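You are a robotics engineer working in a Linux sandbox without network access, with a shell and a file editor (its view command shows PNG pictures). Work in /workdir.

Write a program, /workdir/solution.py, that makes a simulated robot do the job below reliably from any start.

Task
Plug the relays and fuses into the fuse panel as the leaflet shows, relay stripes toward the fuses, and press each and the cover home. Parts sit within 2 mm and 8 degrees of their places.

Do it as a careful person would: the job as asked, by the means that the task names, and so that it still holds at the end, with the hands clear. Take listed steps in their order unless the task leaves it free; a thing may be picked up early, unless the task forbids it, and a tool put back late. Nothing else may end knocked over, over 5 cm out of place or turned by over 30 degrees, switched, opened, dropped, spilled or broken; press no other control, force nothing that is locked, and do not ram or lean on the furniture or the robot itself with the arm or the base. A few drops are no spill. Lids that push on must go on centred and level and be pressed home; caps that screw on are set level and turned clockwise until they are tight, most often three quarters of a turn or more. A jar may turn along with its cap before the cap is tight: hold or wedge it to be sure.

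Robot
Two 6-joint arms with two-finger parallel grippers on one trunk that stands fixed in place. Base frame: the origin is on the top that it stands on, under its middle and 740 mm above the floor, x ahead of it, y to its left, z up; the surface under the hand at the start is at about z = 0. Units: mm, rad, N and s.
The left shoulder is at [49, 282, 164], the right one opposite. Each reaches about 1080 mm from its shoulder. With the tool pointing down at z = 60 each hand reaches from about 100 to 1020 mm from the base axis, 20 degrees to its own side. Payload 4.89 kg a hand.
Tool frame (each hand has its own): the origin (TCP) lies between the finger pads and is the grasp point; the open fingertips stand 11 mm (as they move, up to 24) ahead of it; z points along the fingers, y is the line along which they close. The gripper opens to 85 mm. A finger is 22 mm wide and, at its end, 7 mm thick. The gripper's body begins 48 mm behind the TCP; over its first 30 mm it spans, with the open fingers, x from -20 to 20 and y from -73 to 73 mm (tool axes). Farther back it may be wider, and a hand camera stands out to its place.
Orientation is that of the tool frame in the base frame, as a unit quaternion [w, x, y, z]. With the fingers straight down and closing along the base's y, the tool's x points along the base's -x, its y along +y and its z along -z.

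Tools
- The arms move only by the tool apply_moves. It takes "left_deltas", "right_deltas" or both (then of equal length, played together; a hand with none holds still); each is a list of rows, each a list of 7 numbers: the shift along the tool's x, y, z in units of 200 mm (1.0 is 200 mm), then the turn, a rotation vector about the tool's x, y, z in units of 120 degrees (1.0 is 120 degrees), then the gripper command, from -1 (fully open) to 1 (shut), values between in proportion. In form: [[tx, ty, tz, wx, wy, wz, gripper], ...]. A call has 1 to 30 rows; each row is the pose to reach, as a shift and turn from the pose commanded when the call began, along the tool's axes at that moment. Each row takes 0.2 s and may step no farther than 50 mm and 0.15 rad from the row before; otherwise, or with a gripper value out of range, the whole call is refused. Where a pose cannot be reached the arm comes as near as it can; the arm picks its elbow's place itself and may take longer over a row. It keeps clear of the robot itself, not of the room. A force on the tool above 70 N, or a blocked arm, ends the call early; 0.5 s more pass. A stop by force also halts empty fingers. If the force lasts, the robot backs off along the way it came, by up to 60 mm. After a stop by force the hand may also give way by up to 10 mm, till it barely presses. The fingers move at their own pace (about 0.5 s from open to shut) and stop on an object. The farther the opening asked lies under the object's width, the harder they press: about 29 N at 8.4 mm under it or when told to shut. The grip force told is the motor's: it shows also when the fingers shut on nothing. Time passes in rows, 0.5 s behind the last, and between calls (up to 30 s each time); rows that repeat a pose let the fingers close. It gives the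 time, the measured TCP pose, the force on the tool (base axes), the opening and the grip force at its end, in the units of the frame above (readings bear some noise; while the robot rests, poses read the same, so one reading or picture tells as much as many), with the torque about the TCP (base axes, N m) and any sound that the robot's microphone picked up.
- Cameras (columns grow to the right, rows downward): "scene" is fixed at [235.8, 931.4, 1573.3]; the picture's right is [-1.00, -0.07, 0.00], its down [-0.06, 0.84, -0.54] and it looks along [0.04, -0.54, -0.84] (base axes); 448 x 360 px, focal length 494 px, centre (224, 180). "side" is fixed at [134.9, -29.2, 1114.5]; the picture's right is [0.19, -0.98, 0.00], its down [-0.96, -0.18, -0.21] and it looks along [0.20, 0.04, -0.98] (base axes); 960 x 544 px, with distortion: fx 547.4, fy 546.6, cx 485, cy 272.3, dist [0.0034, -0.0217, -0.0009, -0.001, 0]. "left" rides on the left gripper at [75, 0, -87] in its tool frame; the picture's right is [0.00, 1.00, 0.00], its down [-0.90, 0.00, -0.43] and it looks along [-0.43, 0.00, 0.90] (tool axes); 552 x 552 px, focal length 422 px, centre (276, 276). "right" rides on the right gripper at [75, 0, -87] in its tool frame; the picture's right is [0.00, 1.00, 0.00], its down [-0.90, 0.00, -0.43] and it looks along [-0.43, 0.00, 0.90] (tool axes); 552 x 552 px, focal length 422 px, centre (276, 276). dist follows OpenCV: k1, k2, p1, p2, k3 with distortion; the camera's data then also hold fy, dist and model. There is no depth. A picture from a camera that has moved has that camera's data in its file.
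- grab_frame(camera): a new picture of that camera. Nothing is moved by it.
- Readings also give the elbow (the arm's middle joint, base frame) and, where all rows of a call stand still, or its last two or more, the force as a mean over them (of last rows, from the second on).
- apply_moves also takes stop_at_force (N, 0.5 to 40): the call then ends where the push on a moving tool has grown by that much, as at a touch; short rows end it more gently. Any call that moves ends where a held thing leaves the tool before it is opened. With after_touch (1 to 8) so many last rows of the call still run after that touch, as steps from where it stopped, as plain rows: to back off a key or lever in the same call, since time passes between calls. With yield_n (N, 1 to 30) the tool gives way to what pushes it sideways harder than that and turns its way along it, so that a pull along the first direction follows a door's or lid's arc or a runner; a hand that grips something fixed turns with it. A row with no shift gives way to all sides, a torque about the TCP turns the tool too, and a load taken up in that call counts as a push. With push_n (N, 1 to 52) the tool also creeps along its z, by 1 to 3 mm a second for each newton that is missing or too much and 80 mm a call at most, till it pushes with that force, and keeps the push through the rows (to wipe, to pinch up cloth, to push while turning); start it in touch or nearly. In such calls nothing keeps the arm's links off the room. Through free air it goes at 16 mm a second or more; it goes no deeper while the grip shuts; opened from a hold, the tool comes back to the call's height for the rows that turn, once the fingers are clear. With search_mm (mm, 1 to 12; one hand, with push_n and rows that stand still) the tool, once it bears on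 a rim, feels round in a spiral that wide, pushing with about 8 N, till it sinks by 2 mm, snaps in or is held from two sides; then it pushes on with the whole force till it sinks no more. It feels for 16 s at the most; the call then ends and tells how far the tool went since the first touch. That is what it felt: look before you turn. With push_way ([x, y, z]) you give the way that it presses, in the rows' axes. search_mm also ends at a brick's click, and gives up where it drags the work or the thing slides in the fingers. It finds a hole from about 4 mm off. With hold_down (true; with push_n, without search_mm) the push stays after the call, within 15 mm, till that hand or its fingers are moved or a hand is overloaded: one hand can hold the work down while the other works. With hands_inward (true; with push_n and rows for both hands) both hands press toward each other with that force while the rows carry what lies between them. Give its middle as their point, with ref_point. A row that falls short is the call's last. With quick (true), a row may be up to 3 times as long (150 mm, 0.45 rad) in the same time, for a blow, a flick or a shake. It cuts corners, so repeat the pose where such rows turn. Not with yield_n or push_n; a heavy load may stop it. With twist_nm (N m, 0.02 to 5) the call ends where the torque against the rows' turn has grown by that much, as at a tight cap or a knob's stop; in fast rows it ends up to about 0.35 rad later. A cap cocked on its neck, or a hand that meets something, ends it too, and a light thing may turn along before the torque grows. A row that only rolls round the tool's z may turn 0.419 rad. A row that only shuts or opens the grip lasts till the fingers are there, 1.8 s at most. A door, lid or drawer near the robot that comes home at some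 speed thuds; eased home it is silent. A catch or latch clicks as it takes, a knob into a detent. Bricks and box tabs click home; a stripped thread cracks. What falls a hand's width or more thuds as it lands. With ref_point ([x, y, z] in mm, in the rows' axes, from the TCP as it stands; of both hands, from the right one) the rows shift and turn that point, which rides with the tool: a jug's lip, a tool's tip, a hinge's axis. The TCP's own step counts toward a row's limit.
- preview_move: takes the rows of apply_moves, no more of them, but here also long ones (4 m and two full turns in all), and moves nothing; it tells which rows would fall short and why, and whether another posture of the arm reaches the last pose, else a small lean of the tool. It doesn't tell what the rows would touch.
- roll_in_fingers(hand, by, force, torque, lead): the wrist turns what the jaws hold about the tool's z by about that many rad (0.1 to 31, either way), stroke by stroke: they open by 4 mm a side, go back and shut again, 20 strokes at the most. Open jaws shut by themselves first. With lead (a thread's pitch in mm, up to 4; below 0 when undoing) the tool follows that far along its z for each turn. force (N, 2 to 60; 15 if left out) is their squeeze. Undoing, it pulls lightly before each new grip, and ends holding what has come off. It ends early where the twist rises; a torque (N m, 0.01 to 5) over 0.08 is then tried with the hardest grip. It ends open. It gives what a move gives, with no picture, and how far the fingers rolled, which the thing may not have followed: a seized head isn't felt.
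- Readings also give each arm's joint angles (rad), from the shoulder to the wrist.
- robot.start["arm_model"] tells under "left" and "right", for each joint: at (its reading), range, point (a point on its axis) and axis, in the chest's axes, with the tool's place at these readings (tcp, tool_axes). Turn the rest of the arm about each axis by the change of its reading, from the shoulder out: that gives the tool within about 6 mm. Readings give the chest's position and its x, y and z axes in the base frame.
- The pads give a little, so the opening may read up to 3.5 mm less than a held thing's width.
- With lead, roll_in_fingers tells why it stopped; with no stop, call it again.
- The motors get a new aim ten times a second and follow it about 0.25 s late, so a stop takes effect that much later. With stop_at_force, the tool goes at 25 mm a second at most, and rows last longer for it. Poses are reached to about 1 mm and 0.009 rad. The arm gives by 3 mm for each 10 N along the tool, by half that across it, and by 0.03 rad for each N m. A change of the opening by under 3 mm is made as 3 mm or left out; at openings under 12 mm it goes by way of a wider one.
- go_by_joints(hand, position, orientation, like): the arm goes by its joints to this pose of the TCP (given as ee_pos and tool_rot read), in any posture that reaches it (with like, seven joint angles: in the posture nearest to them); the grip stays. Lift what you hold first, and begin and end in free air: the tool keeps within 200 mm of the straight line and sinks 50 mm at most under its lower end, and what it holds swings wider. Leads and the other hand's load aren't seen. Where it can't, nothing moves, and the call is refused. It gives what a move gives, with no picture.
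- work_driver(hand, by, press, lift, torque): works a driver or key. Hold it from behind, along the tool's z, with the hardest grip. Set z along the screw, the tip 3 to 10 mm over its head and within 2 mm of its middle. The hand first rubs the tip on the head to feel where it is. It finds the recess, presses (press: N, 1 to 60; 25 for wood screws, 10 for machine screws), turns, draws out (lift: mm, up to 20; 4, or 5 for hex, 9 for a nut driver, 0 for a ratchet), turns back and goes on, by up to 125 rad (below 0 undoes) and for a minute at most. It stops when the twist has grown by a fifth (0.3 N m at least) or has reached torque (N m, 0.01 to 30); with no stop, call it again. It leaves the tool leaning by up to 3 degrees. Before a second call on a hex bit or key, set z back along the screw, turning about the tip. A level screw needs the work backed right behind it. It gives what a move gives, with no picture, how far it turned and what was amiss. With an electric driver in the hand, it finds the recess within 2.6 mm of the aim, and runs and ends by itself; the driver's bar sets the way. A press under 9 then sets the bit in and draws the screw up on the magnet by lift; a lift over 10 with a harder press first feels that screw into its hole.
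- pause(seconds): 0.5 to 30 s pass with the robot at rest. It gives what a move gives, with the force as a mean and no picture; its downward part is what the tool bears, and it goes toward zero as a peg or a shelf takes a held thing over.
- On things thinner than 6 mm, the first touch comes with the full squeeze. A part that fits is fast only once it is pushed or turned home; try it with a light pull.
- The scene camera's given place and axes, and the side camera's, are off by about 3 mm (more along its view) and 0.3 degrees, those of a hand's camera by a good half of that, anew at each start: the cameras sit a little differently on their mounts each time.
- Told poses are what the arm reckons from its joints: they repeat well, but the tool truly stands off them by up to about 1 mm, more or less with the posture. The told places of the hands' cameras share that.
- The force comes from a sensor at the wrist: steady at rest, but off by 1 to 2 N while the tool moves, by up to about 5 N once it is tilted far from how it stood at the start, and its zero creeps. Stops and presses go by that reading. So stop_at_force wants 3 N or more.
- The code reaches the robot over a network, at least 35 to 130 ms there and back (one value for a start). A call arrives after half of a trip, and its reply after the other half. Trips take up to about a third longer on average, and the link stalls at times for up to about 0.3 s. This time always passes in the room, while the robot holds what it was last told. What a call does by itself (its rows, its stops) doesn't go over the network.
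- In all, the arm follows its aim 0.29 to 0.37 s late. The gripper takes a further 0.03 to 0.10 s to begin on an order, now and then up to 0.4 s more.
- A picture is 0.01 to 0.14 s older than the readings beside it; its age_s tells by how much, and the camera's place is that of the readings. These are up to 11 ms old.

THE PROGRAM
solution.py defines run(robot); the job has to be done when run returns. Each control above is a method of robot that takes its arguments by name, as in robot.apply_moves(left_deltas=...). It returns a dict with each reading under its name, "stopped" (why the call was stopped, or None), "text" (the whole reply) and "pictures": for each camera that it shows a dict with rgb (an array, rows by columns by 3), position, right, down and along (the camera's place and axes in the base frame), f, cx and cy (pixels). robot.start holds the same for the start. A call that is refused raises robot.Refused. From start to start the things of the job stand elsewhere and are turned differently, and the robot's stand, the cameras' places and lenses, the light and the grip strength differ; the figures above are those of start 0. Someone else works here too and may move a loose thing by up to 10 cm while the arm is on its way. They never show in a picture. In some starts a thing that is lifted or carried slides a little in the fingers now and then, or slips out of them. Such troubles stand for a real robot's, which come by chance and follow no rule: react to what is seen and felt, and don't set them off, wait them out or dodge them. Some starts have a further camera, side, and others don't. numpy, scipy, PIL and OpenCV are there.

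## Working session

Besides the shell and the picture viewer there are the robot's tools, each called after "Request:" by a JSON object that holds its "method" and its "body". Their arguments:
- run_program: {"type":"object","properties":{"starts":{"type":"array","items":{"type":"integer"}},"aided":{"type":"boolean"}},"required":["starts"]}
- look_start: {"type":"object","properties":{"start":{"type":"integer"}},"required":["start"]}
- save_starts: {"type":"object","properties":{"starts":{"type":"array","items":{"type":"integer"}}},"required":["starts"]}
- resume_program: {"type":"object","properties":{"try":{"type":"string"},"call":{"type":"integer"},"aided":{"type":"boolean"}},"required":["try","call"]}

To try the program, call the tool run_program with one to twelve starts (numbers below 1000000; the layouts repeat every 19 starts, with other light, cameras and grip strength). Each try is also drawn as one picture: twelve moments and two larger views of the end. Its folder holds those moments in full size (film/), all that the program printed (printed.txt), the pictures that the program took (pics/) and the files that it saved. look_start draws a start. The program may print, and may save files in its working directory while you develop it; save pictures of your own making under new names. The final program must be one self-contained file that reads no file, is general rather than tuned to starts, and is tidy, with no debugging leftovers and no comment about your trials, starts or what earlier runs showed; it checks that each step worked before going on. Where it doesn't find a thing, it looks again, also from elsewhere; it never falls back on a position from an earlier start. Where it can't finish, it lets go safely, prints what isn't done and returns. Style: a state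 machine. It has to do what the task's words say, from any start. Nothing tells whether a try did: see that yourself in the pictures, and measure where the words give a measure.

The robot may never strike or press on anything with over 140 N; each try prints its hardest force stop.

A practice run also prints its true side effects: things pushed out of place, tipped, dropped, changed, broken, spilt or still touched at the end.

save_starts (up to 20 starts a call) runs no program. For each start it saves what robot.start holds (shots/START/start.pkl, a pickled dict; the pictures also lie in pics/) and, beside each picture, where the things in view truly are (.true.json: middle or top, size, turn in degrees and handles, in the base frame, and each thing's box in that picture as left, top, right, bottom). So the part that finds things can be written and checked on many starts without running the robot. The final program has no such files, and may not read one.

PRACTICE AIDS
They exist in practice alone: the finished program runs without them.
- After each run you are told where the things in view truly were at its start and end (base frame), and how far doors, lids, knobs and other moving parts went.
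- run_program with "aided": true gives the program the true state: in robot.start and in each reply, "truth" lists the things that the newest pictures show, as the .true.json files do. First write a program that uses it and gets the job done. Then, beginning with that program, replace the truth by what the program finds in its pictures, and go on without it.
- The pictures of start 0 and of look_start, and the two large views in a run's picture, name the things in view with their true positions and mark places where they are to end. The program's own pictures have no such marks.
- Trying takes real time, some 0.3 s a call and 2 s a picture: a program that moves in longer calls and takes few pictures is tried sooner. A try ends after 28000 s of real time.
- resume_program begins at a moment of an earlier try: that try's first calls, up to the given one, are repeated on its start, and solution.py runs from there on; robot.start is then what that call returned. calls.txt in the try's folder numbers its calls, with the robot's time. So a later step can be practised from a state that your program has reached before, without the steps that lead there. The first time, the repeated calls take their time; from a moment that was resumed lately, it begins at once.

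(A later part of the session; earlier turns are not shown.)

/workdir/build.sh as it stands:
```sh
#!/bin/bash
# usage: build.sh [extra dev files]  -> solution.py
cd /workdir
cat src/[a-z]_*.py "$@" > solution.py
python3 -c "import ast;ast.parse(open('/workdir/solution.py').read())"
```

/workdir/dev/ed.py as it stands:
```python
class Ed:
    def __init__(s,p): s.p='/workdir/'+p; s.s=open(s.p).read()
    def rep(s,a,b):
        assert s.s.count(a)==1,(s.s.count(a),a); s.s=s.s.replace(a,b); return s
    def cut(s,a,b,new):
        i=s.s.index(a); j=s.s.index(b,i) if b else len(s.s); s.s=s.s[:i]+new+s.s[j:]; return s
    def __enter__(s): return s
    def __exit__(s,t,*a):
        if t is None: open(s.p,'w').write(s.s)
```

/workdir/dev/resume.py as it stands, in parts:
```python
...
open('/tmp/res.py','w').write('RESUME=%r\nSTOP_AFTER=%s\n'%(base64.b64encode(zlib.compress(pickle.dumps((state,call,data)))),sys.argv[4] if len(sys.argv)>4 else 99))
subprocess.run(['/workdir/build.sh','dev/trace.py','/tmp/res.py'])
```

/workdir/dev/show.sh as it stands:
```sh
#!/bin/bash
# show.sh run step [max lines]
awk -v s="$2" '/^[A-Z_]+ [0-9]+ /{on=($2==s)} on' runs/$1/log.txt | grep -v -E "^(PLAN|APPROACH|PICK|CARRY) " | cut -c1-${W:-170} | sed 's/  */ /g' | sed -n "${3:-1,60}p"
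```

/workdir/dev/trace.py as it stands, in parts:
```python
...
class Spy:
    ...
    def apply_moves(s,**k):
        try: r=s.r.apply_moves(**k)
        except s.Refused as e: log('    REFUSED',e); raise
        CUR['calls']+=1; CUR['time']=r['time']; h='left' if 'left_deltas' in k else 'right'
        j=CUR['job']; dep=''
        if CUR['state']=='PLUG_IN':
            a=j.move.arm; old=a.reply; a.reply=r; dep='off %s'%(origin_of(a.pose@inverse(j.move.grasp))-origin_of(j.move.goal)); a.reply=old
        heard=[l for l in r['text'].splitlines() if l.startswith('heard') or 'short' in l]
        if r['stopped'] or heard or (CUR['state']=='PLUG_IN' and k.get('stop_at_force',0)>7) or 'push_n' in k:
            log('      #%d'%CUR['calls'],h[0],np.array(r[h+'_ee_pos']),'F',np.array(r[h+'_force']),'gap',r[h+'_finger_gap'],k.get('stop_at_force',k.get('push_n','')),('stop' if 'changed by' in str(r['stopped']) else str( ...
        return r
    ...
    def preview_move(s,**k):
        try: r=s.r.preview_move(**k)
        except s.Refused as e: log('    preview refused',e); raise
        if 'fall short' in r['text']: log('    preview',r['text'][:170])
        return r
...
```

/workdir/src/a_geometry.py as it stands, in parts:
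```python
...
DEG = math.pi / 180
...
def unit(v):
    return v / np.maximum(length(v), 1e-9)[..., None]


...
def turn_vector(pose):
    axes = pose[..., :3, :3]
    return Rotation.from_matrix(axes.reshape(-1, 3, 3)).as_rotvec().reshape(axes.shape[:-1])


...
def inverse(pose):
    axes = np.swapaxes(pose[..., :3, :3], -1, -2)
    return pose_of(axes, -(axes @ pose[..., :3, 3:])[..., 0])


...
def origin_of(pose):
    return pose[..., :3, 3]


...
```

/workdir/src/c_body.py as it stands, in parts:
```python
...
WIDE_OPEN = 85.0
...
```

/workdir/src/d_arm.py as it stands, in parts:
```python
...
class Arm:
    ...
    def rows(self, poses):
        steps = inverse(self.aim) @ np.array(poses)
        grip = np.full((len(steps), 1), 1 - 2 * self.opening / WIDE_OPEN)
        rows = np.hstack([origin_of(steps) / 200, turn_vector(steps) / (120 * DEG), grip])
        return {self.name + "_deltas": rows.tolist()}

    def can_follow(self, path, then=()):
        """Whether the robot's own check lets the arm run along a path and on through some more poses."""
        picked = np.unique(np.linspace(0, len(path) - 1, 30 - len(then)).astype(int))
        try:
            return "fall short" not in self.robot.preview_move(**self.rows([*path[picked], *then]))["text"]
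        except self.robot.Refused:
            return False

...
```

```bash
cd /workdir; cat > /tmp/e.py <<'EOF'
exec(open('/workdir/dev/ed.py').read())
with Ed('src/d_arm.py') as e:
    e.rep("""        steps = inverse(self.aim) @ np.array(poses)
        grip = np.full((len(steps), 1), 1 - 2 * self.opening / WIDE_OPEN)
        rows = np.hstack([origin_of(steps) / 200, turn_vector(steps) / (120 * DEG), grip])
""","""        steps = inverse(self.aim) @ np.array(poses)
        turns = turn_vector(steps)
        for last, vector in zip(turns, turns[1:]):
            # Past half a turn, a row has to go on the same way round as the one before.
            vector += 2 * math.pi * unit(vector) * np.round(unit(vector) @ (last - vector) / (2 * math.pi))
        grip = np.full((len(steps), 1), 1 - 2 * self.opening / WIDE_OPEN)
        rows = np.hstack([origin_of(steps) / 200, turns / (120 * DEG), grip])
""")
    e.rep("""            return "fall short" not in self.robot.preview_move(**self.rows([*path[picked], *then]))["text"]
""","""            return "would meet" not in self.robot.preview_move(**self.rows([*path[picked], *then]))["text"]
""")
with Ed('dev/trace.py') as e:
    e.rep("        if 'fall short' in r['text']: log","        CUR['calls']+=1\n        if 'fall short' in r['text']: log")
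EOF
python3 /tmp/e.py; cat dev/resume.py; grep -v preview runs/017_start8/log.txt | grep -A45 "^LOCATE 0" | cut -c1-170 | head -64
```

```text
# usage: resume.py RUN CALL STATE [STOP_AFTER]  -> builds solution.py
import sys,pickle,zlib,base64,subprocess
run,call,state=sys.argv[1],int(sys.argv[2]),sys.argv[3]
data=zlib.decompress(pickle.load(open(f'/workdir/runs/{run}/snaps.pkl','rb'))[call,state])
open('/tmp/res.py','w').write('RESUME=%r\nSTOP_AFTER=%s\n'%(base64.b64encode(zlib.compress(pickle.dumps((state,call,data)))),sys.argv[4] if len(sys.argv)>4 else 99))
subprocess.run(['/workdir/build.sh','dev/trace.py','/tmp/res.py'])
LOCATE 0 ('relay', 'black') #217 t812 r403
    examine pic 36 [101.4 310.5  13.5] z [-4. -9. -0.] ev 0.68 True
    examine pic 37 [102.3 310.2  14. ] z [-4. -9. -0.] ev 0.61 True
PLAN 0  #225 t840 r415
    move right fetch lean 30 open 37.0 merit 0.30 to [293.1 258.   14. ]
APPROACH 0  #225 t840 r420
    go FAILED right [ 95.1 295.9  77.5] at [ 412.2 -231.8  537.9]
PLAN 0  #227 t855 r425
    move right fetch lean 35 open 37.0 merit 0.25 to [288.  173.1  14. ]
APPROACH 0  #227 t855 r430
    go FAILED right [ 92.2 290.1  70.1] at [ 412.2 -231.8  537.9]
PLAN 0  #227 t855 r433
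    move right drag lean 36 open 0.0 merit 0.00 to [ 66.1 246.   14. ]
APPROACH 0  #227 t855 r442
    go FAILED right [109.8 307.5  92.1] at [ 412.2 -231.8  537.9]
PLAN 0  #227 t855 r446
    move right drag lean 36 open 0.0 merit 0.00 to [ 66.1 246.   14. ]
APPROACH 0  #227 t855 r455
    refit pic 38 [-0.  -0.7  0. ] 2.8deg ev 0.67
DRAG 0  #231 t890 r461
      #232 r [104.9 307.4  91.7] F [ 0.4  1.2 -0.5] gap 0.0 5   right hand out of reach, approached as far as the arm can: row 1 (row 1: the arm would meet the robot's bo
      #233 r [105.  307.3  90.4] F [ 0.4  1.  -0.5] gap 0.0 3.5   right hand out of reach, approached as far as the arm can: row 2 (row 2: the arm would meet the robot's 
LOCATE 0 ('relay', 'black') #234 t894 r463
    examine pic 39 [101.2 309.8  14. ] z [-4. -9.  0.] ev 0.68 True
    examine pic 40 [101. 310.  14.] z [-4. -9.  0.] ev 0.67 True
PLAN 0  #238 t901 r470
    move right drag lean 52 open 0.0 merit 0.00 to [ 65.  245.6  14. ]
APPROACH 0  #238 t901 r488
    refit pic 41 [0.7 0.1 0. ] 0.8deg ev 0.64
DRAG 0  #242 t925 r497
      #244 r [106.  301.4  52.1] F [0.6 1.5 0. ] gap 0.0 3.5 stop 
      #245 r [ 76.1 249.6  52.1] F [2.2 3.  3.8] gap 0.0 5  
LOCATE 0 ('relay', 'black') #246 t935 r501
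    examine pic 42 [ 70.7 258.1  14. ] z [-4. -9.  0.] ev 0.65 False
    examine pic 43 [ 70.8 257.9  14. ] z [-5. -9.  0.] ev 0.64 True
PLAN 0  #254 t966 r514
    move left plug lean 40 open 44.0 merit 1.23 to [255.2  36.1  53.6]
APPROACH 0  #254 t966 r515
    go FAILED left [ 65.8 248.7  67.4] at [255.8 768.9 537.4]
PLAN 0  #254 t966 r528
    move right fetch lean 5 open 44.0 merit 1.34 to [288.  173.1  14. ]
APPROACH 0  #254 t966 r531
    refit pic 44 [ 0.3 -0.1  0. ] 1.0deg ev 0.65
PICK 0  #257 t989 r537
CARRY 0  #262 t996 r541
SET_DOWN 0  #264 t1000 r544
      #266 r [296.9 177.9  25.5] F [0.1 0.6 0.5] gap 28.0 4 stop 
LOCATE 0 ('relay', 'black') #268 t1008 r548
    examine pic 47 [300.2 180.3  14. ] z [-9. -5.  0.] ev 0.78 False
    examine pic 48 [300.2 180.3  14. ] z [-9. -5.  0.] ev 0.73 True
PLAN 0  #272 t1016 r553
    move right plug lean 25 open 44.0 merit 1.65 to [254.2  36.4  53.6]
APPROACH 0  #272 t1016 r554
    refit pic 49 [ 0.2 -0.   0. ] 0.1deg ev 0.72
PICK 0  #275 t1022 r556
CARRY 0  #280 t1029 r560
PLUG_IN 0  #283 t1037 r566
      #285 r [253.7  23.2  51.6] F [ 0.9  1.7 -1.3] gap 28.3 8 stop off [-0.6  0.1  3.8]
PRESS 0  #287 t1046 r570
    refit pic 52 [-0.4  0.8  0. ] 0.1deg ev 0.60
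      #291 r [254.4  35.9  77. ] F [ 0.2 -0.1  1.3] gap 0.0 28 stop  heard: snap
LOCATE 1 ('relay', 'black') #292 t1058 r576
    examine pic 53 [191.5 372.1  14. ] z [9. 4. 0.] ev 0.66 False
    go FAILED left [229.7 372.1  79.1] at [411.5 232.2 537. ]
```

```bash
cd /workdir; ./build.sh dev/trace.py
```

```text
(no output)
```

Request:
{"method": "run_program", "body": {"starts": [3,4,5,2], "aided": true}}

```text
start 3: the program ran to its end; ended at 2186 s after 1183 calls; force stops 0; side effects: none; picture: runs/018_start3/film.png
truly, at the start (base frame, mm): black relay middle [203.0, 181.0, 14.0], turned -166.0 degrees; blue relay middle [214.0, -8.0, 14.0], turned -39.0 degrees; black relay middle [217.0, 103.0, 14.0], turned -93.0 degrees; white relay middle [378.0, 315.0, 14.0], turned 151.0 degrees; blue relay middle [352.0, 35.0, 19.0], turned 6.0 degrees; green fuse middle [196.0, -100.0, 4.0], turned -175.0 degrees; yellow fuse middle [214.0, -275.0, 4.0], turned -165.0 degrees; red fuse middle [434.0, -407.0, 4.0], turned 9.0 degrees; green fuse middle [175.0, -363.0, 4.0], turned 138.0 degrees; orange fuse middle [461.0, -319.0, 4.0], turned -19.0 degrees; blue fuse middle [496.0, -398.0, 4.0], turned -47.0 degrees; yellow fuse middle [383.0, -260.0, 4.0], turned -34.0 degrees; orange fuse middle [500.0, -179.0, 4.0], turned -28.0 degrees; fuse cover middle [449.0, -21.0, 14.0], turned 99.0 degrees; leaflet middle [639.0, -110.0, 133.0], turned -90.0 degrees; relay block middle [320.0, 175.0, 11.0], turned -90.0 degrees
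truly, at the end (base frame, mm): black relay middle [354.0, -14.0, 34.0], turned -90.0 degrees; blue relay middle [354.0, -62.0, 34.0], turned -90.0 degrees; black relay middle [354.0, -110.0, 34.0], turned -90.0 degrees; white relay middle [354.0, -158.0, 34.0], turned -90.0 degrees; blue relay middle [354.0, -206.0, 34.0], turned -90.0 degrees; green fuse middle [290.0, -97.0, 31.0], turned 90.0 degrees; yellow fuse middle [290.0, -178.0, 31.0], turned 90.0 degrees; red fuse middle [290.0, -69.0, 31.0], turned 90.0 degrees; green fuse middle [290.0, -16.0, 31.0], turned 90.0 degrees; orange fuse middle [290.0, -124.0, 31.0], turned -90.0 degrees; blue fuse middle [290.0, -151.0, 31.0], turned 90.0 degrees; yellow fuse middle [290.0, -43.0, 31.0], turned 90.0 degrees; orange fuse middle [290.0, -205.0, 31.0], turned 90.0 degrees; fuse cover middle [290.0, -110.0, 40.0], turned -90.0 degrees
All parts and the cover are pressed home.
S lFlip lip lip lFlip lFlip lFliFlip lllip lDllDlFlFlip lip lFlip lFlip lFlip lSlFlSlip C lip  t2186 r1105

start 4: the program ran to its end; ended at 2008 s after 1022 calls; force stops 0; side effects: none; picture: runs/018_start4/film.png
truly, at the start (base frame, mm): black relay middle [185.0, 358.0, 14.0], turned -3.0 degrees; blue relay middle [166.0, -3.0, 14.0], turned -4.0 degrees; black relay middle [361.0, 240.0, 14.0], turned 128.0 degrees; white relay middle [212.0, 99.0, 14.0], turned 105.0 degrees; blue relay middle [177.0, 307.0, 14.0], turned 98.0 degrees; green fuse middle [177.0, -277.0, 4.0], turned 136.0 degrees; yellow fuse middle [527.0, -327.0, 4.0], turned -130.0 degrees; red fuse middle [327.0, -503.0, 4.0], turned -147.0 degrees; green fuse middle [183.0, -454.0, 4.0], turned 64.0 degrees; orange fuse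 middle [368.0, -101.0, 4.0], turned -64.0 degrees; blue fuse middle [437.0, -267.0, 4.0], turned 75.0 degrees; yellow fuse middle [458.0, -413.0, 4.0], turned 81.0 degrees; orange fuse middle [373.0, -286.0, 4.0], turned -32.0 degrees; fuse cover middle [400.0, 62.0, 14.0], turned 80.0 degrees; leaflet middle [590.0, -49.0, 133.0], turned -92.0 degrees; relay block middle [270.0, 225.0, 11.0], turned -90.0 degrees
truly, at the end (base frame, mm): black relay middle [304.0, -60.0, 34.0], turned -90.0 degrees; blue relay middle [304.0, -12.0, 34.0], turned -90.0 degrees; black relay middle [304.0, 36.0, 34.0], turned -90.0 degrees; white relay middle [304.0, -108.0, 34.0], turned -90.0 degrees; blue relay middle [304.0, -156.0, 34.0], turned -90.0 degrees; green fuse middle [240.0, 35.0, 31.0], turned 90.0 degrees; yellow fuse middle [240.0, 8.0, 31.0], turned -90.0 degrees; red fuse middle [240.0, -19.0, 31.0], turned 90.0 degrees; green fuse middle [240.0, -46.0, 31.0], turned 90.0 degrees; orange fuse middle [240.0, -154.0, 31.0], turned 90.0 degrees; blue fuse middle [240.0, -100.0, 31.0], turned 90.0 degrees; yellow fuse middle [240.0, -127.0, 31.0], turned 90.0 degrees; orange fuse middle [240.0, -73.0, 31.0], turned -90.0 degrees; fuse cover middle [240.0, -60.0, 40.0], turned -90.0 degrees
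All parts and the cover are pressed home.
S lFlip lip lip lFlip lFlFlFlip lFlip lip lFlip llDlDlDllFlip lFlip lFlip lip lip C lip  t2008 r1010

start 5: the program ran to its end; ended at 1875 s after 958 calls; force stops 0; side effects: none; picture: runs/018_start5/film.png
truly, at the start (base frame, mm): black relay middle [305.0, 187.0, 14.0], turned 75.0 degrees; blue relay middle [257.0, 45.0, 14.0], turned -153.0 degrees; black relay middle [107.0, 226.0, 14.0], turned 171.0 degrees; white relay middle [94.0, 170.0, 14.0], turned -20.0 degrees; blue relay middle [217.0, 291.0, 14.0], turned -134.0 degrees; green fuse middle [282.0, -530.0, 4.0], turned -178.0 degrees; yellow fuse middle [267.0, -267.0, 4.0], turned 83.0 degrees; red fuse middle [67.0, -71.0, 4.0], turned -138.0 degrees; green fuse middle [69.0, -239.0, 4.0], turned 139.0 degrees; orange fuse middle [330.0, -379.0, 4.0], turned 5.0 degrees; blue fuse middle [381.0, -308.0, 4.0], turned 22.0 degrees; yellow fuse middle [305.0, -46.0, 4.0], turned 171.0 degrees; orange fuse middle [394.0, -460.0, 4.0], turned 161.0 degrees; fuse cover middle [355.0, -110.0, 14.0], turned -90.0 degrees; leaflet middle [539.0, -110.0, 133.0], turned -90.0 degrees; relay block middle [220.0, 175.0, 11.0], turned -90.0 degrees
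truly, at the end (base frame, mm): black relay middle [254.0, -14.0, 34.0], turned -90.0 degrees; blue relay middle [254.0, -206.0, 34.0], turned -90.0 degrees; black relay middle [254.0, -110.0, 34.0], turned -90.0 degrees; white relay middle [254.0, -158.0, 34.0], turned -90.0 degrees; blue relay middle [254.0, -62.0, 34.0], turned -90.0 degrees; yellow fuse middle [190.0, -177.0, 31.0], turned 90.0 degrees; red fuse middle [190.0, -69.0, 31.0], turned -90.0 degrees; green fuse middle [190.0, -15.0, 31.0], turned 90.0 degrees; orange fuse middle [190.0, -123.0, 31.0], turned 90.0 degrees; blue fuse middle [190.0, -150.0, 31.0], turned 90.0 degrees; yellow fuse middle [190.0, -42.0, 31.0], turned 90.0 degrees; orange fuse middle [190.0, -204.0, 31.0], turned 90.0 degrees; fuse cover middle [190.0, -110.0, 40.0], turned -90.0 degrees
All parts and the cover are pressed home.
S lFlip lFlip lFlip llFlip lFlip lFlip lFlip lFlip lip lFlip lip lDlFlip lFlip C lip  t1875 r964

start 2: the program ran to its end; ended at 1392 s after 747 calls; force stops 0; side effects: none; picture: runs/018_start2/film.png
truly, at the start (base frame, mm): black relay middle [202.0, 181.0, 14.0], turned -100.0 degrees; blue relay middle [358.0, 373.0, 14.0], turned -22.0 degrees; black relay middle [438.0, 160.0, 14.0], turned 114.0 degrees; white relay middle [228.0, 110.0, 14.0], turned -29.0 degrees; blue relay middle [290.0, 105.0, 14.0], turned 38.0 degrees; green fuse middle [445.0, -381.0, 4.0], turned 137.0 degrees; yellow fuse middle [199.0, -289.0, 4.0], turned -90.0 degrees; red fuse middle [481.0, -310.0, 4.0], turned 85.0 degrees; green fuse middle [209.0, -183.0, 4.0], turned -3.0 degrees; orange fuse middle [134.0, -91.0, 4.0], turned 99.0 degrees; blue fuse middle [193.0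, -409.0, 4.0], turned -23.0 degrees; yellow fuse middle [431.0, -291.0, 4.0], turned -170.0 degrees; orange fuse middle [403.0, -116.0, 4.0], turned -24.0 degrees; fuse cover middle [477.0, -77.0, 14.0], turned 100.0 degrees; leaflet middle [642.0, 8.0, 133.0], turned -90.0 degrees; relay block middle [320.0, 225.0, 11.0], turned -90.0 degrees
truly, at the end (base frame, mm): black relay middle [354.0, -60.0, 34.0], turned -90.0 degrees; blue relay middle [354.0, -12.0, 34.0], turned -90.0 degrees; black relay middle [354.0, 36.0, 34.0], turned -89.0 degrees; white relay middle [354.0, -108.0, 34.0], turned -90.0 degrees; blue relay middle [354.0, -156.0, 34.0], turned -89.0 degrees; green fuse middle [290.0, 35.0, 31.0], turned 90.0 degrees; yellow fuse middle [290.0, -127.0, 31.0], turned 90.0 degrees; red fuse middle [290.0, -19.0, 31.0], turned -90.0 degrees; green fuse middle [290.0, -46.0, 31.0], turned 90.0 degrees; orange fuse middle [290.0, -154.0, 31.0], turned 90.0 degrees; blue fuse middle [290.0, -100.0, 31.0], turned 90.0 degrees; yellow fuse middle [290.0, 8.0, 31.0], turned 90.0 degrees; orange fuse middle [290.0, -73.0, 31.0], turned -90.0 degrees; fuse cover middle [290.0, -60.0, 40.0], turned -90.0 degrees
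All parts and the cover are pressed home.
S lip lip lip lip lip lip lip lip lip lDlFlip lFlip lip lFlFlip C lip  t1392 r651
```

View /workdir/runs/018_start5/film.png

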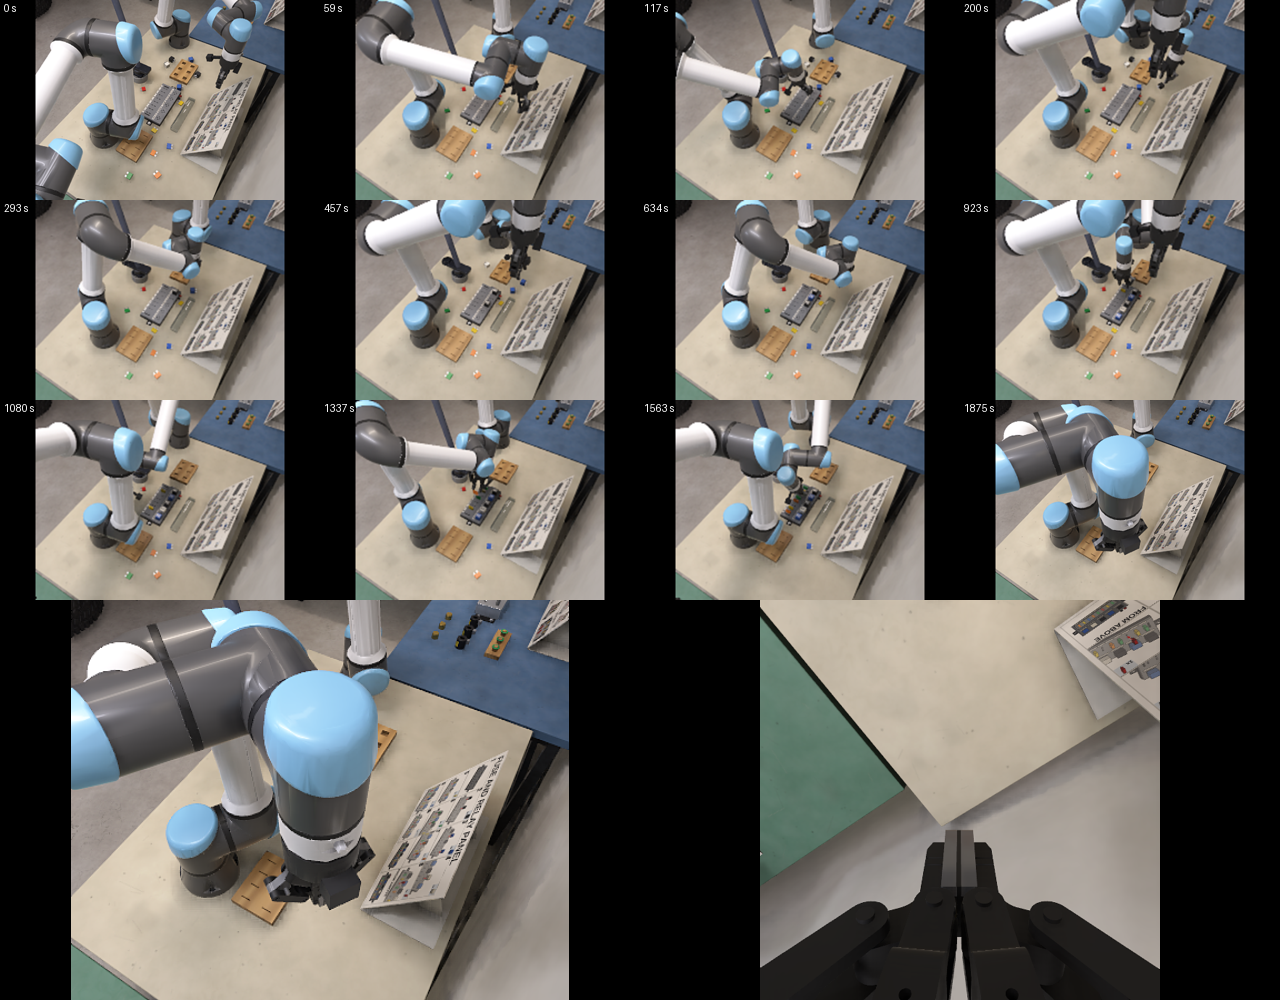

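```bash
cd /workdir; ls runs/018_start5 runs/018_start5/film; grep -c snap runs/018_start*/log.txt; grep -E "FAILED|REFUSED|wrong|preview" runs/018_start*/log.txt | cut -c1-190 | head -40
```

```text
runs/018_start5:
calls.txt
film
film.png
log.txt
pics
printed.txt
shots.pkl
snaps.pkl
solution.py

runs/018_start5/film:
00_0s.png
01_59s.png
02_117s.png
03_200s.png
04_293s.png
05_457s.png
06_634s.png
07_923s.png
08_1080s.png
09_1337s.png
10_1563s.png
11_1875s.png
runs/018_start2/log.txt:14
runs/018_start3/log.txt:14
runs/018_start4/log.txt:14
runs/018_start5/log.txt:14
runs/018_start3/log.txt:    preview right hand would fall short: row 28 (row 28: the arm would meet the robot's body; short by 35.0 mm and 0.0 rad; another posture of the arm reaches the las
runs/018_start3/log.txt:    preview right hand would fall short: row 28 (row 28: the arm would meet the robot's body; short by 35.0 mm and 0.0 rad; another posture of the arm reaches the las
runs/018_start3/log.txt:    preview right hand would fall short: row 28 (row 28: the arm would meet the robot's body; short by 35.0 mm and 0.0 rad; another posture of the arm reaches the las
runs/018_start3/log.txt:    go FAILED right [ 181.8 -365.7   74.3] at [ 240.  -391.   130.2]
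runs/018_start3/log.txt:    go FAILED left [ 182.  -210.    66.8] at [ 224.5 -290.1   66.3]
runs/018_start3/log.txt:    go FAILED left [ 160.9 -186.9   76.9] at [ 182.1 -180.3   66.7]
runs/018_start3/log.txt:    go FAILED right [ 289.9 -130.7   95.6] at [ 433.5 -197.9  144.8]
runs/018_start3/log.txt:    go FAILED right [ 289.9 -134.2  101. ] at [ 424.4 -209.7  115.5]
runs/018_start4/log.txt:    go FAILED right [125.1 270.8 140.1] at [265.8 346.6 120.2]
runs/018_start4/log.txt:    go FAILED right [121.3 207.8  65.2] at [210.  108.2  65.4]
runs/018_start4/log.txt:    go FAILED right [121.7 207.1  66.4] at [208.9 107.9  66.9]
runs/018_start4/log.txt:    preview left hand would fall short: row 29, 30 (row 29: the arm would meet the robot's body; short by 4.0 mm and 0.0 rad; no clear posture reaches the last pose f
runs/018_start4/log.txt:    preview left hand would fall short: row 29, 30 (row 29: the arm would meet the robot's body; short by 4.0 mm and 0.0 rad; no clear posture reaches the last pose f
runs/018_start4/log.txt:    preview left hand would fall short: row 29, 30 (row 29: the arm would meet the robot's body; short by 4.0 mm and 0.0 rad; no clear posture reaches the last pose f
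runs/018_start4/log.txt:    go FAILED left [ 188.3 -450.4   71.8] at [412.9 232.3 536.7]
runs/018_start4/log.txt:    preview left hand would fall short: row 30 (row 30: the arm would meet the robot's body; short by 37.0 mm and 0.0 rad; no clear posture reaches the last pose from
runs/018_start4/log.txt:    preview left hand would fall short: row 30 (row 30: the arm would meet the robot's body; short by 37.0 mm and 0.0 rad; no clear posture reaches the last pose from
runs/018_start4/log.txt:    preview left hand would fall short: row 29, 30 (row 29: the arm would meet the other arm; short by 12.0 mm and 0.0 rad; no clear posture reaches the last pose fro
runs/018_start4/log.txt:    go FAILED left [ 189.  -453.3   72.6] at [412.9 232.3 536.7]
runs/018_start4/log.txt:    go FAILED right [ 210.8 -453.8   71.5] at [ 228.9 -479.4   69. ]
runs/018_start4/log.txt:    go FAILED right [ 211.9 -454.6   68.3] at [ 228.9 -479.4   69. ]
runs/018_start5/log.txt:    preview right hand would fall short: row 28, 29, 30 (row 28: the arm would meet the other arm; short by 2.0 mm and 0.087 rad; no clear posture reaches the last po
runs/018_start5/log.txt:    go FAILED right [194.3 252.6  79.1] at [235.3 276.6  86. ]
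```

```bash
cd /workdir; dev/show.sh 018_start3 6 1,70
```

```text
LOCATE 6 ('fuse', 'yellow') #474 t835 r419
 examine pic 86 [ 217.8 -273.9 4.2] z [10. 3. 0.] ev 0.91 True
 examine pic 87 [ 217.8 -273.9 4.2] z [10. 3. 0.] ev 0.90 True
 move left fetch lean 28 open 45.1 merit 1.04 to [ 191. -180. 4.6]
 refit pic 88 [-0.1 -2.3 0. ] 0.1deg ev 0.08
LOCATE 6 ('fuse', 'yellow') #485 t864 r430
 examine pic 89 [ 223.5 -277.9 24.7] z [-3. -1. 9.] ev 0.15 True
LOCATE 6 ('fuse', 'yellow') #488 t867 r432
 examine pic 90 [ 172.2 -209.6 4.2] z [10. 3. 0.] ev 0.91 True
 examine pic 91 [ 172. -209.7 4.2] z [10. 3. 0.] ev 0.89 True
 move left plug lean 48 open 45.1 merit 1.46 to [ 288.6 -178. 48. ]
 refit pic 92 [-0.4 -0.4 0. ] 1.1deg ev 0.87
PLUG_IN 6 #509 t910 r453
 #511 l [ 289.4 -157.1 59.4] F [-0.5 -1.8 -0.6] gap 29.2 8 stop off [0.7 0.5 3.8]
PRESS 6 #513 t918 r456
 refit pic 95 [ 0.2 -0.9 0. ] 1.1deg ev 0.74
 #518 l [ 289.8 -178.3 71.4] F [-0.2 1.3 2. ] gap 0.0 28 stop heard: snap
```

```bash
cd /workdir; W=200 dev/show.sh 018_start3 12 1,70
```

```text
LOCATE 12 ('fuse', 'blue') #886 t1681 r831
 examine pic 159 [ 491.7 -395.3 4.2] z [-7. 7. 0.] ev 0.89 True
 examine pic 160 [ 492. -395.3 4.2] z [-7. 7. 0.] ev 0.84 True
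 move right plug lean 48 open 45.1 merit 0.94 to [ 289.9 -151.1 48. ]
 refit pic 161 [-0.6 0.2 0. ] 1.3deg ev 0.85
 #905 r [ 433.5 -197.9 144.8] F [ 1.6 1. -0.7] gap 0.0 stopped in row 20 (right hand): the held thing left the tool; the commanded pose is now the measured one heard: thud
 go FAILED right [ 289.9 -130.7 95.6] at [ 433.5 -197.9 144.8]
SURVEY 12 #906 t1724 r858
 stock 18 [('relay block', 318, 174), ('fuse block', 320, -386), ('blue fuse', 514, -155), ('cover', 449, -22)]
LOCATE 12 ('fuse', 'blue') #950 t1781 r892
 examine pic 177 [ 512.3 -155.3 4.2] z [ 7. -7. 0.] ev 0.93 True
 examine pic 178 [ 512.5 -155.2 4.2] z [ 7. -7. 0.] ev 0.86 True
 move right fetch lean 3 open 45.1 merit 1.06 to [ 455.5 -219.5 4.6]
 refit pic 179 [ 1.1 -0.6 0. ] 0.2deg ev 0.85
SET_DOWN 12 #972 t1830 r919
 #974 r [ 451.4 -211.5 25.5] F [0.6 1. 0. ] gap 29.2 4 stop 
LOCATE 12 ('fuse', 'blue') #976 t1837 r922
 examine pic 182 [ 450.2 -210.3 4.2] z [ 5. -9. 0.] ev 0.90 True
 examine pic 183 [ 450.2 -210.4 4.2] z [ 5. -9. 0.] ev 0.85 True
 move right plug lean 63 open 45.1 merit 1.10 to [ 289.9 -151.1 48. ]
 refit pic 184 [-0.3 0.5 0. ] 0.1deg ev 0.80
 #995 r [ 424.4 -209.7 115.5] F [-2.4 -0.2 0.5] gap 0.0 stopped in row 9 (right hand): the held thing left the tool; the commanded pose is now the measured one 
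 go FAILED right [ 289.9 -134.2 101. ] at [ 424.4 -209.7 115.5]
SURVEY 12 #996 t1873 r940
 stock 18 [('fuse block', 320, -386), ('relay block', 319, 174), ('blue fuse', 441, -188), ('cover', 450, -22)]
LOCATE 12 ('fuse', 'blue') #1040 t1927 r970
 examine pic 200 [ 439.5 -188.4 4.2] z [4. 9. 0.] ev 0.90 True
 examine pic 201 [ 439.6 -188.2 4.2] z [5. 9. 0.] ev 0.85 True
 move left plug lean 48 open 45.1 merit 1.07 to [ 288.6 -151. 48. ]
 refit pic 202 [-0.7 -0.8 0. ] 0.4deg ev 0.86
PLUG_IN 12 #1061 t1973 r995
 #1063 l [ 289.5 -130.1 62.2] F [-0.1 -0.9 0.1] gap 29.2 8 stop off [0.8 0.6 6.8]
 #1064 l [ 289.9 -130.1 61.5] F [-0.9 2.2 2.3] gap 29.2 8 stop off [1.3 0.6 6. ]
 #1065 l [ 289.8 -130.1 60.6] F [ 0.3 -2.3 -0.7] gap 29.2 13 stop off [1.1 0.6 5.2]
PRESS 12 #1067 t1984 r1001
 refit pic 205 [ 0.5 -0.6 0. ] 1.4deg ev 0.69
 #1072 l [ 289.7 -151.1 71.6] F [-0.6 0.6 0.9] gap 0.0 28 stop heard: snap
```

```bash
cd /workdir; W=200 dev/show.sh 018_start3 5 1,90
```

```text
LOCATE 5 ('fuse', 'yellow') #321 t589 r313
 examine pic 69 [ 378.8 -257.8 4.2] z [-8. 6. 0.] ev 0.90 True
 examine pic 70 [ 378.5 -257.7 4.2] z [-8. 6. 0.] ev 0.88 True
 move right fetch lean 3 open 45.1 merit 1.06 to [ 450. -229. 4.6]
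 refit pic 71 [-1.1 1.1 0. ] 1.6deg ev 0.86
SET_DOWN 5 #340 t620 r330
 #342 r [ 450.1 -238.5 26.5] F [ 0.3 -0.2 1.6] gap 29.2 4 stop 
LOCATE 5 ('fuse', 'yellow') #344 t628 r332
 examine pic 74 [ 449.6 -240.1 4.2] z [ 0. 10. 0.] ev 0.93 True
 examine pic 75 [ 449.2 -240.2 4.2] z [ 0. 10. 0.] ev 0.88 True
 move left plug lean 23 open 45.1 merit 1.53 to [288.7 -43. 48. ]
 refit pic 76 [-0.6 -0.7 0. ] 0.7deg ev 0.86
PLUG_IN 5 #365 t664 r349
 #367 l [288.7 -20.8 60.2] F [ 0.1 -1.6 -0.3] gap 29.2 8 stop off [-0.1 -0. 11.7]
 #370 l [290. -21.6 60.5] F [-0.6 -2. 0. ] gap 29.2 8 stop off [ 1.4 -0.8 11.8]
 #373 l [288.9 -19.2 60.4] F [-0.1 -2. -0.7] gap 29.2 8 stop off [ 0.1 1.6 11.8]
 #376 l [287.8 -20.8 60.4] F [-0.3 -2.3 0.6] gap 29.2 8 stop off [-0.8 -0. 11.8]
 #379 l [290.6 -20.5 60.4] F [ 0.2 -1.6 -0.6] gap 29.2 8 stop off [ 1.7 0.3 11.7]
 #382 l [287.5 -22.4 60.2] F [-0.3 -1.6 0.6] gap 29.2 8 stop off [-1.2 -1.6 11.6]
 #385 l [288.4 -19. 60.4] F [-0.3 -1.7 0.1] gap 29.2 8 stop off [-0.3 1.8 11.7]
 #388 l [290.3 -21.7 60.5] F [-0.6 -1.8 0.2] gap 29.2 8 stop off [ 1.6 -0.9 11.8]
 #391 l [290.5 -19.5 60.3] F [-0.1 -1.5 0.3] gap 29.2 8 stop off [ 1.7 1.3 11.6]
 #394 l [288.9 -23.1 60.1] F [ 0.3 -1.4 -0.4] gap 29.2 8 stop off [ 0.3 -2.3 11.6]
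 #397 l [290. -18.1 60.4] F [ 0.3 -1. -0.5] gap 29.2 8 stop off [ 1.2 2.7 11.8]
 #400 l [286.9 -19.9 60.5] F [-0.1 -1.3 -0.2] gap 29.2 8 stop off [-1.9 0.9 11.9]
 #403 l [291.2 -21. 60.5] F [-0.1 -1.7 0.2] gap 29.2 8 stop off [ 2.6 -0.2 11.9]
 #406 l [288.3 -23.5 60.5] F [ 0.3 -1.5 0. ] gap 29.2 8 stop off [-0.5 -2.7 11.8]
 #409 l [287.3 -17.7 60.6] F [-0.3 -1.8 -0.8] gap 29.2 8 stop off [-1.5 3.1 11.9]
 #412 l [291.2 -23.5 60.3] F [-0.2 -1. 0.5] gap 29.2 8 stop off [ 2.6 -2.7 11.7]
 #415 l [289.8 -18. 60.4] F [ 0. -1.3 -1.2] gap 29.2 8 stop off [ 1. 2.8 11.7]
 #418 l [287.1 -22. 60.5] F [-0.2 -0.7 0.5] gap 29.2 8 stop off [-1.6 -1.2 11.8]
 #421 l [286.8 -19.6 60.5] F [-0.1 -2.1 0.6] gap 29.2 8 stop off [-1.8 1.2 11.9]
 #424 l [291.1 -21.6 60.5] F [ 0. -1.2 -0.8] gap 29.2 8 stop off [ 2.2 -0.8 11.8]
 #427 l [292.6 -19.4 60.5] F [ 0.4 -2.1 0.2] gap 29.2 8 stop off [ 3.9 1.4 11.8]
 #430 l [286.4 -23.1 60.3] F [ 0.2 -1.1 -0.3] gap 29.2 8 stop off [-2.3 -2.3 11.8]
 #433 l [286.5 -18.3 60.2] F [ 0.1 -1.7 -0.1] gap 29.2 8 stop off [-2.2 2.5 11.6]
SET_DOWN 5 #438 t770 r391
 #440 l [ 449.2 -229.7 31.3] F [-0.1 -1.3 0.1] gap 29.2 4 stop 
LOCATE 5 ('fuse', 'yellow') #442 t778 r394
 examine pic 80 [ 447.9 -241.9 4.2] z [ 0. 10. 0.] ev 0.89 True
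 examine pic 81 [ 447.9 -241.8 4.2] z [ 0. 10. 0.] ev 0.88 True
 move left plug lean 38 open 45.1 merit 1.48 to [288.7 -43. 48. ]
 refit pic 82 [-0.2 -0.3 0. ] 0.3deg ev 0.91
PLUG_IN 5 #462 t814 r409
 #464 l [289.8 -21.1 58.6] F [ 0. -1.5 -2. ] gap 29.2 8 stop off [1. 0.1 4.6]
 #465 l [289.8 -20.9 58.4] F [-0.4 -1.9 -1.7] gap 29.2 8 stop off [1. 0.3 4.6]
 #466 l [289.9 -20.7 57.6] F [-0.3 -0.8 -0.4] gap 29.2 13 stop off [1.1 0.5 3.9]
PRESS 5 #468 t826 r413
 refit pic 85 [ 0.7 -0.3 0. ] 0.5deg ev 0.78
 #473 l [289.6 -42.9 71.4] F [0. 1.4 1.7] gap 0.0 28 stop heard: snap
```

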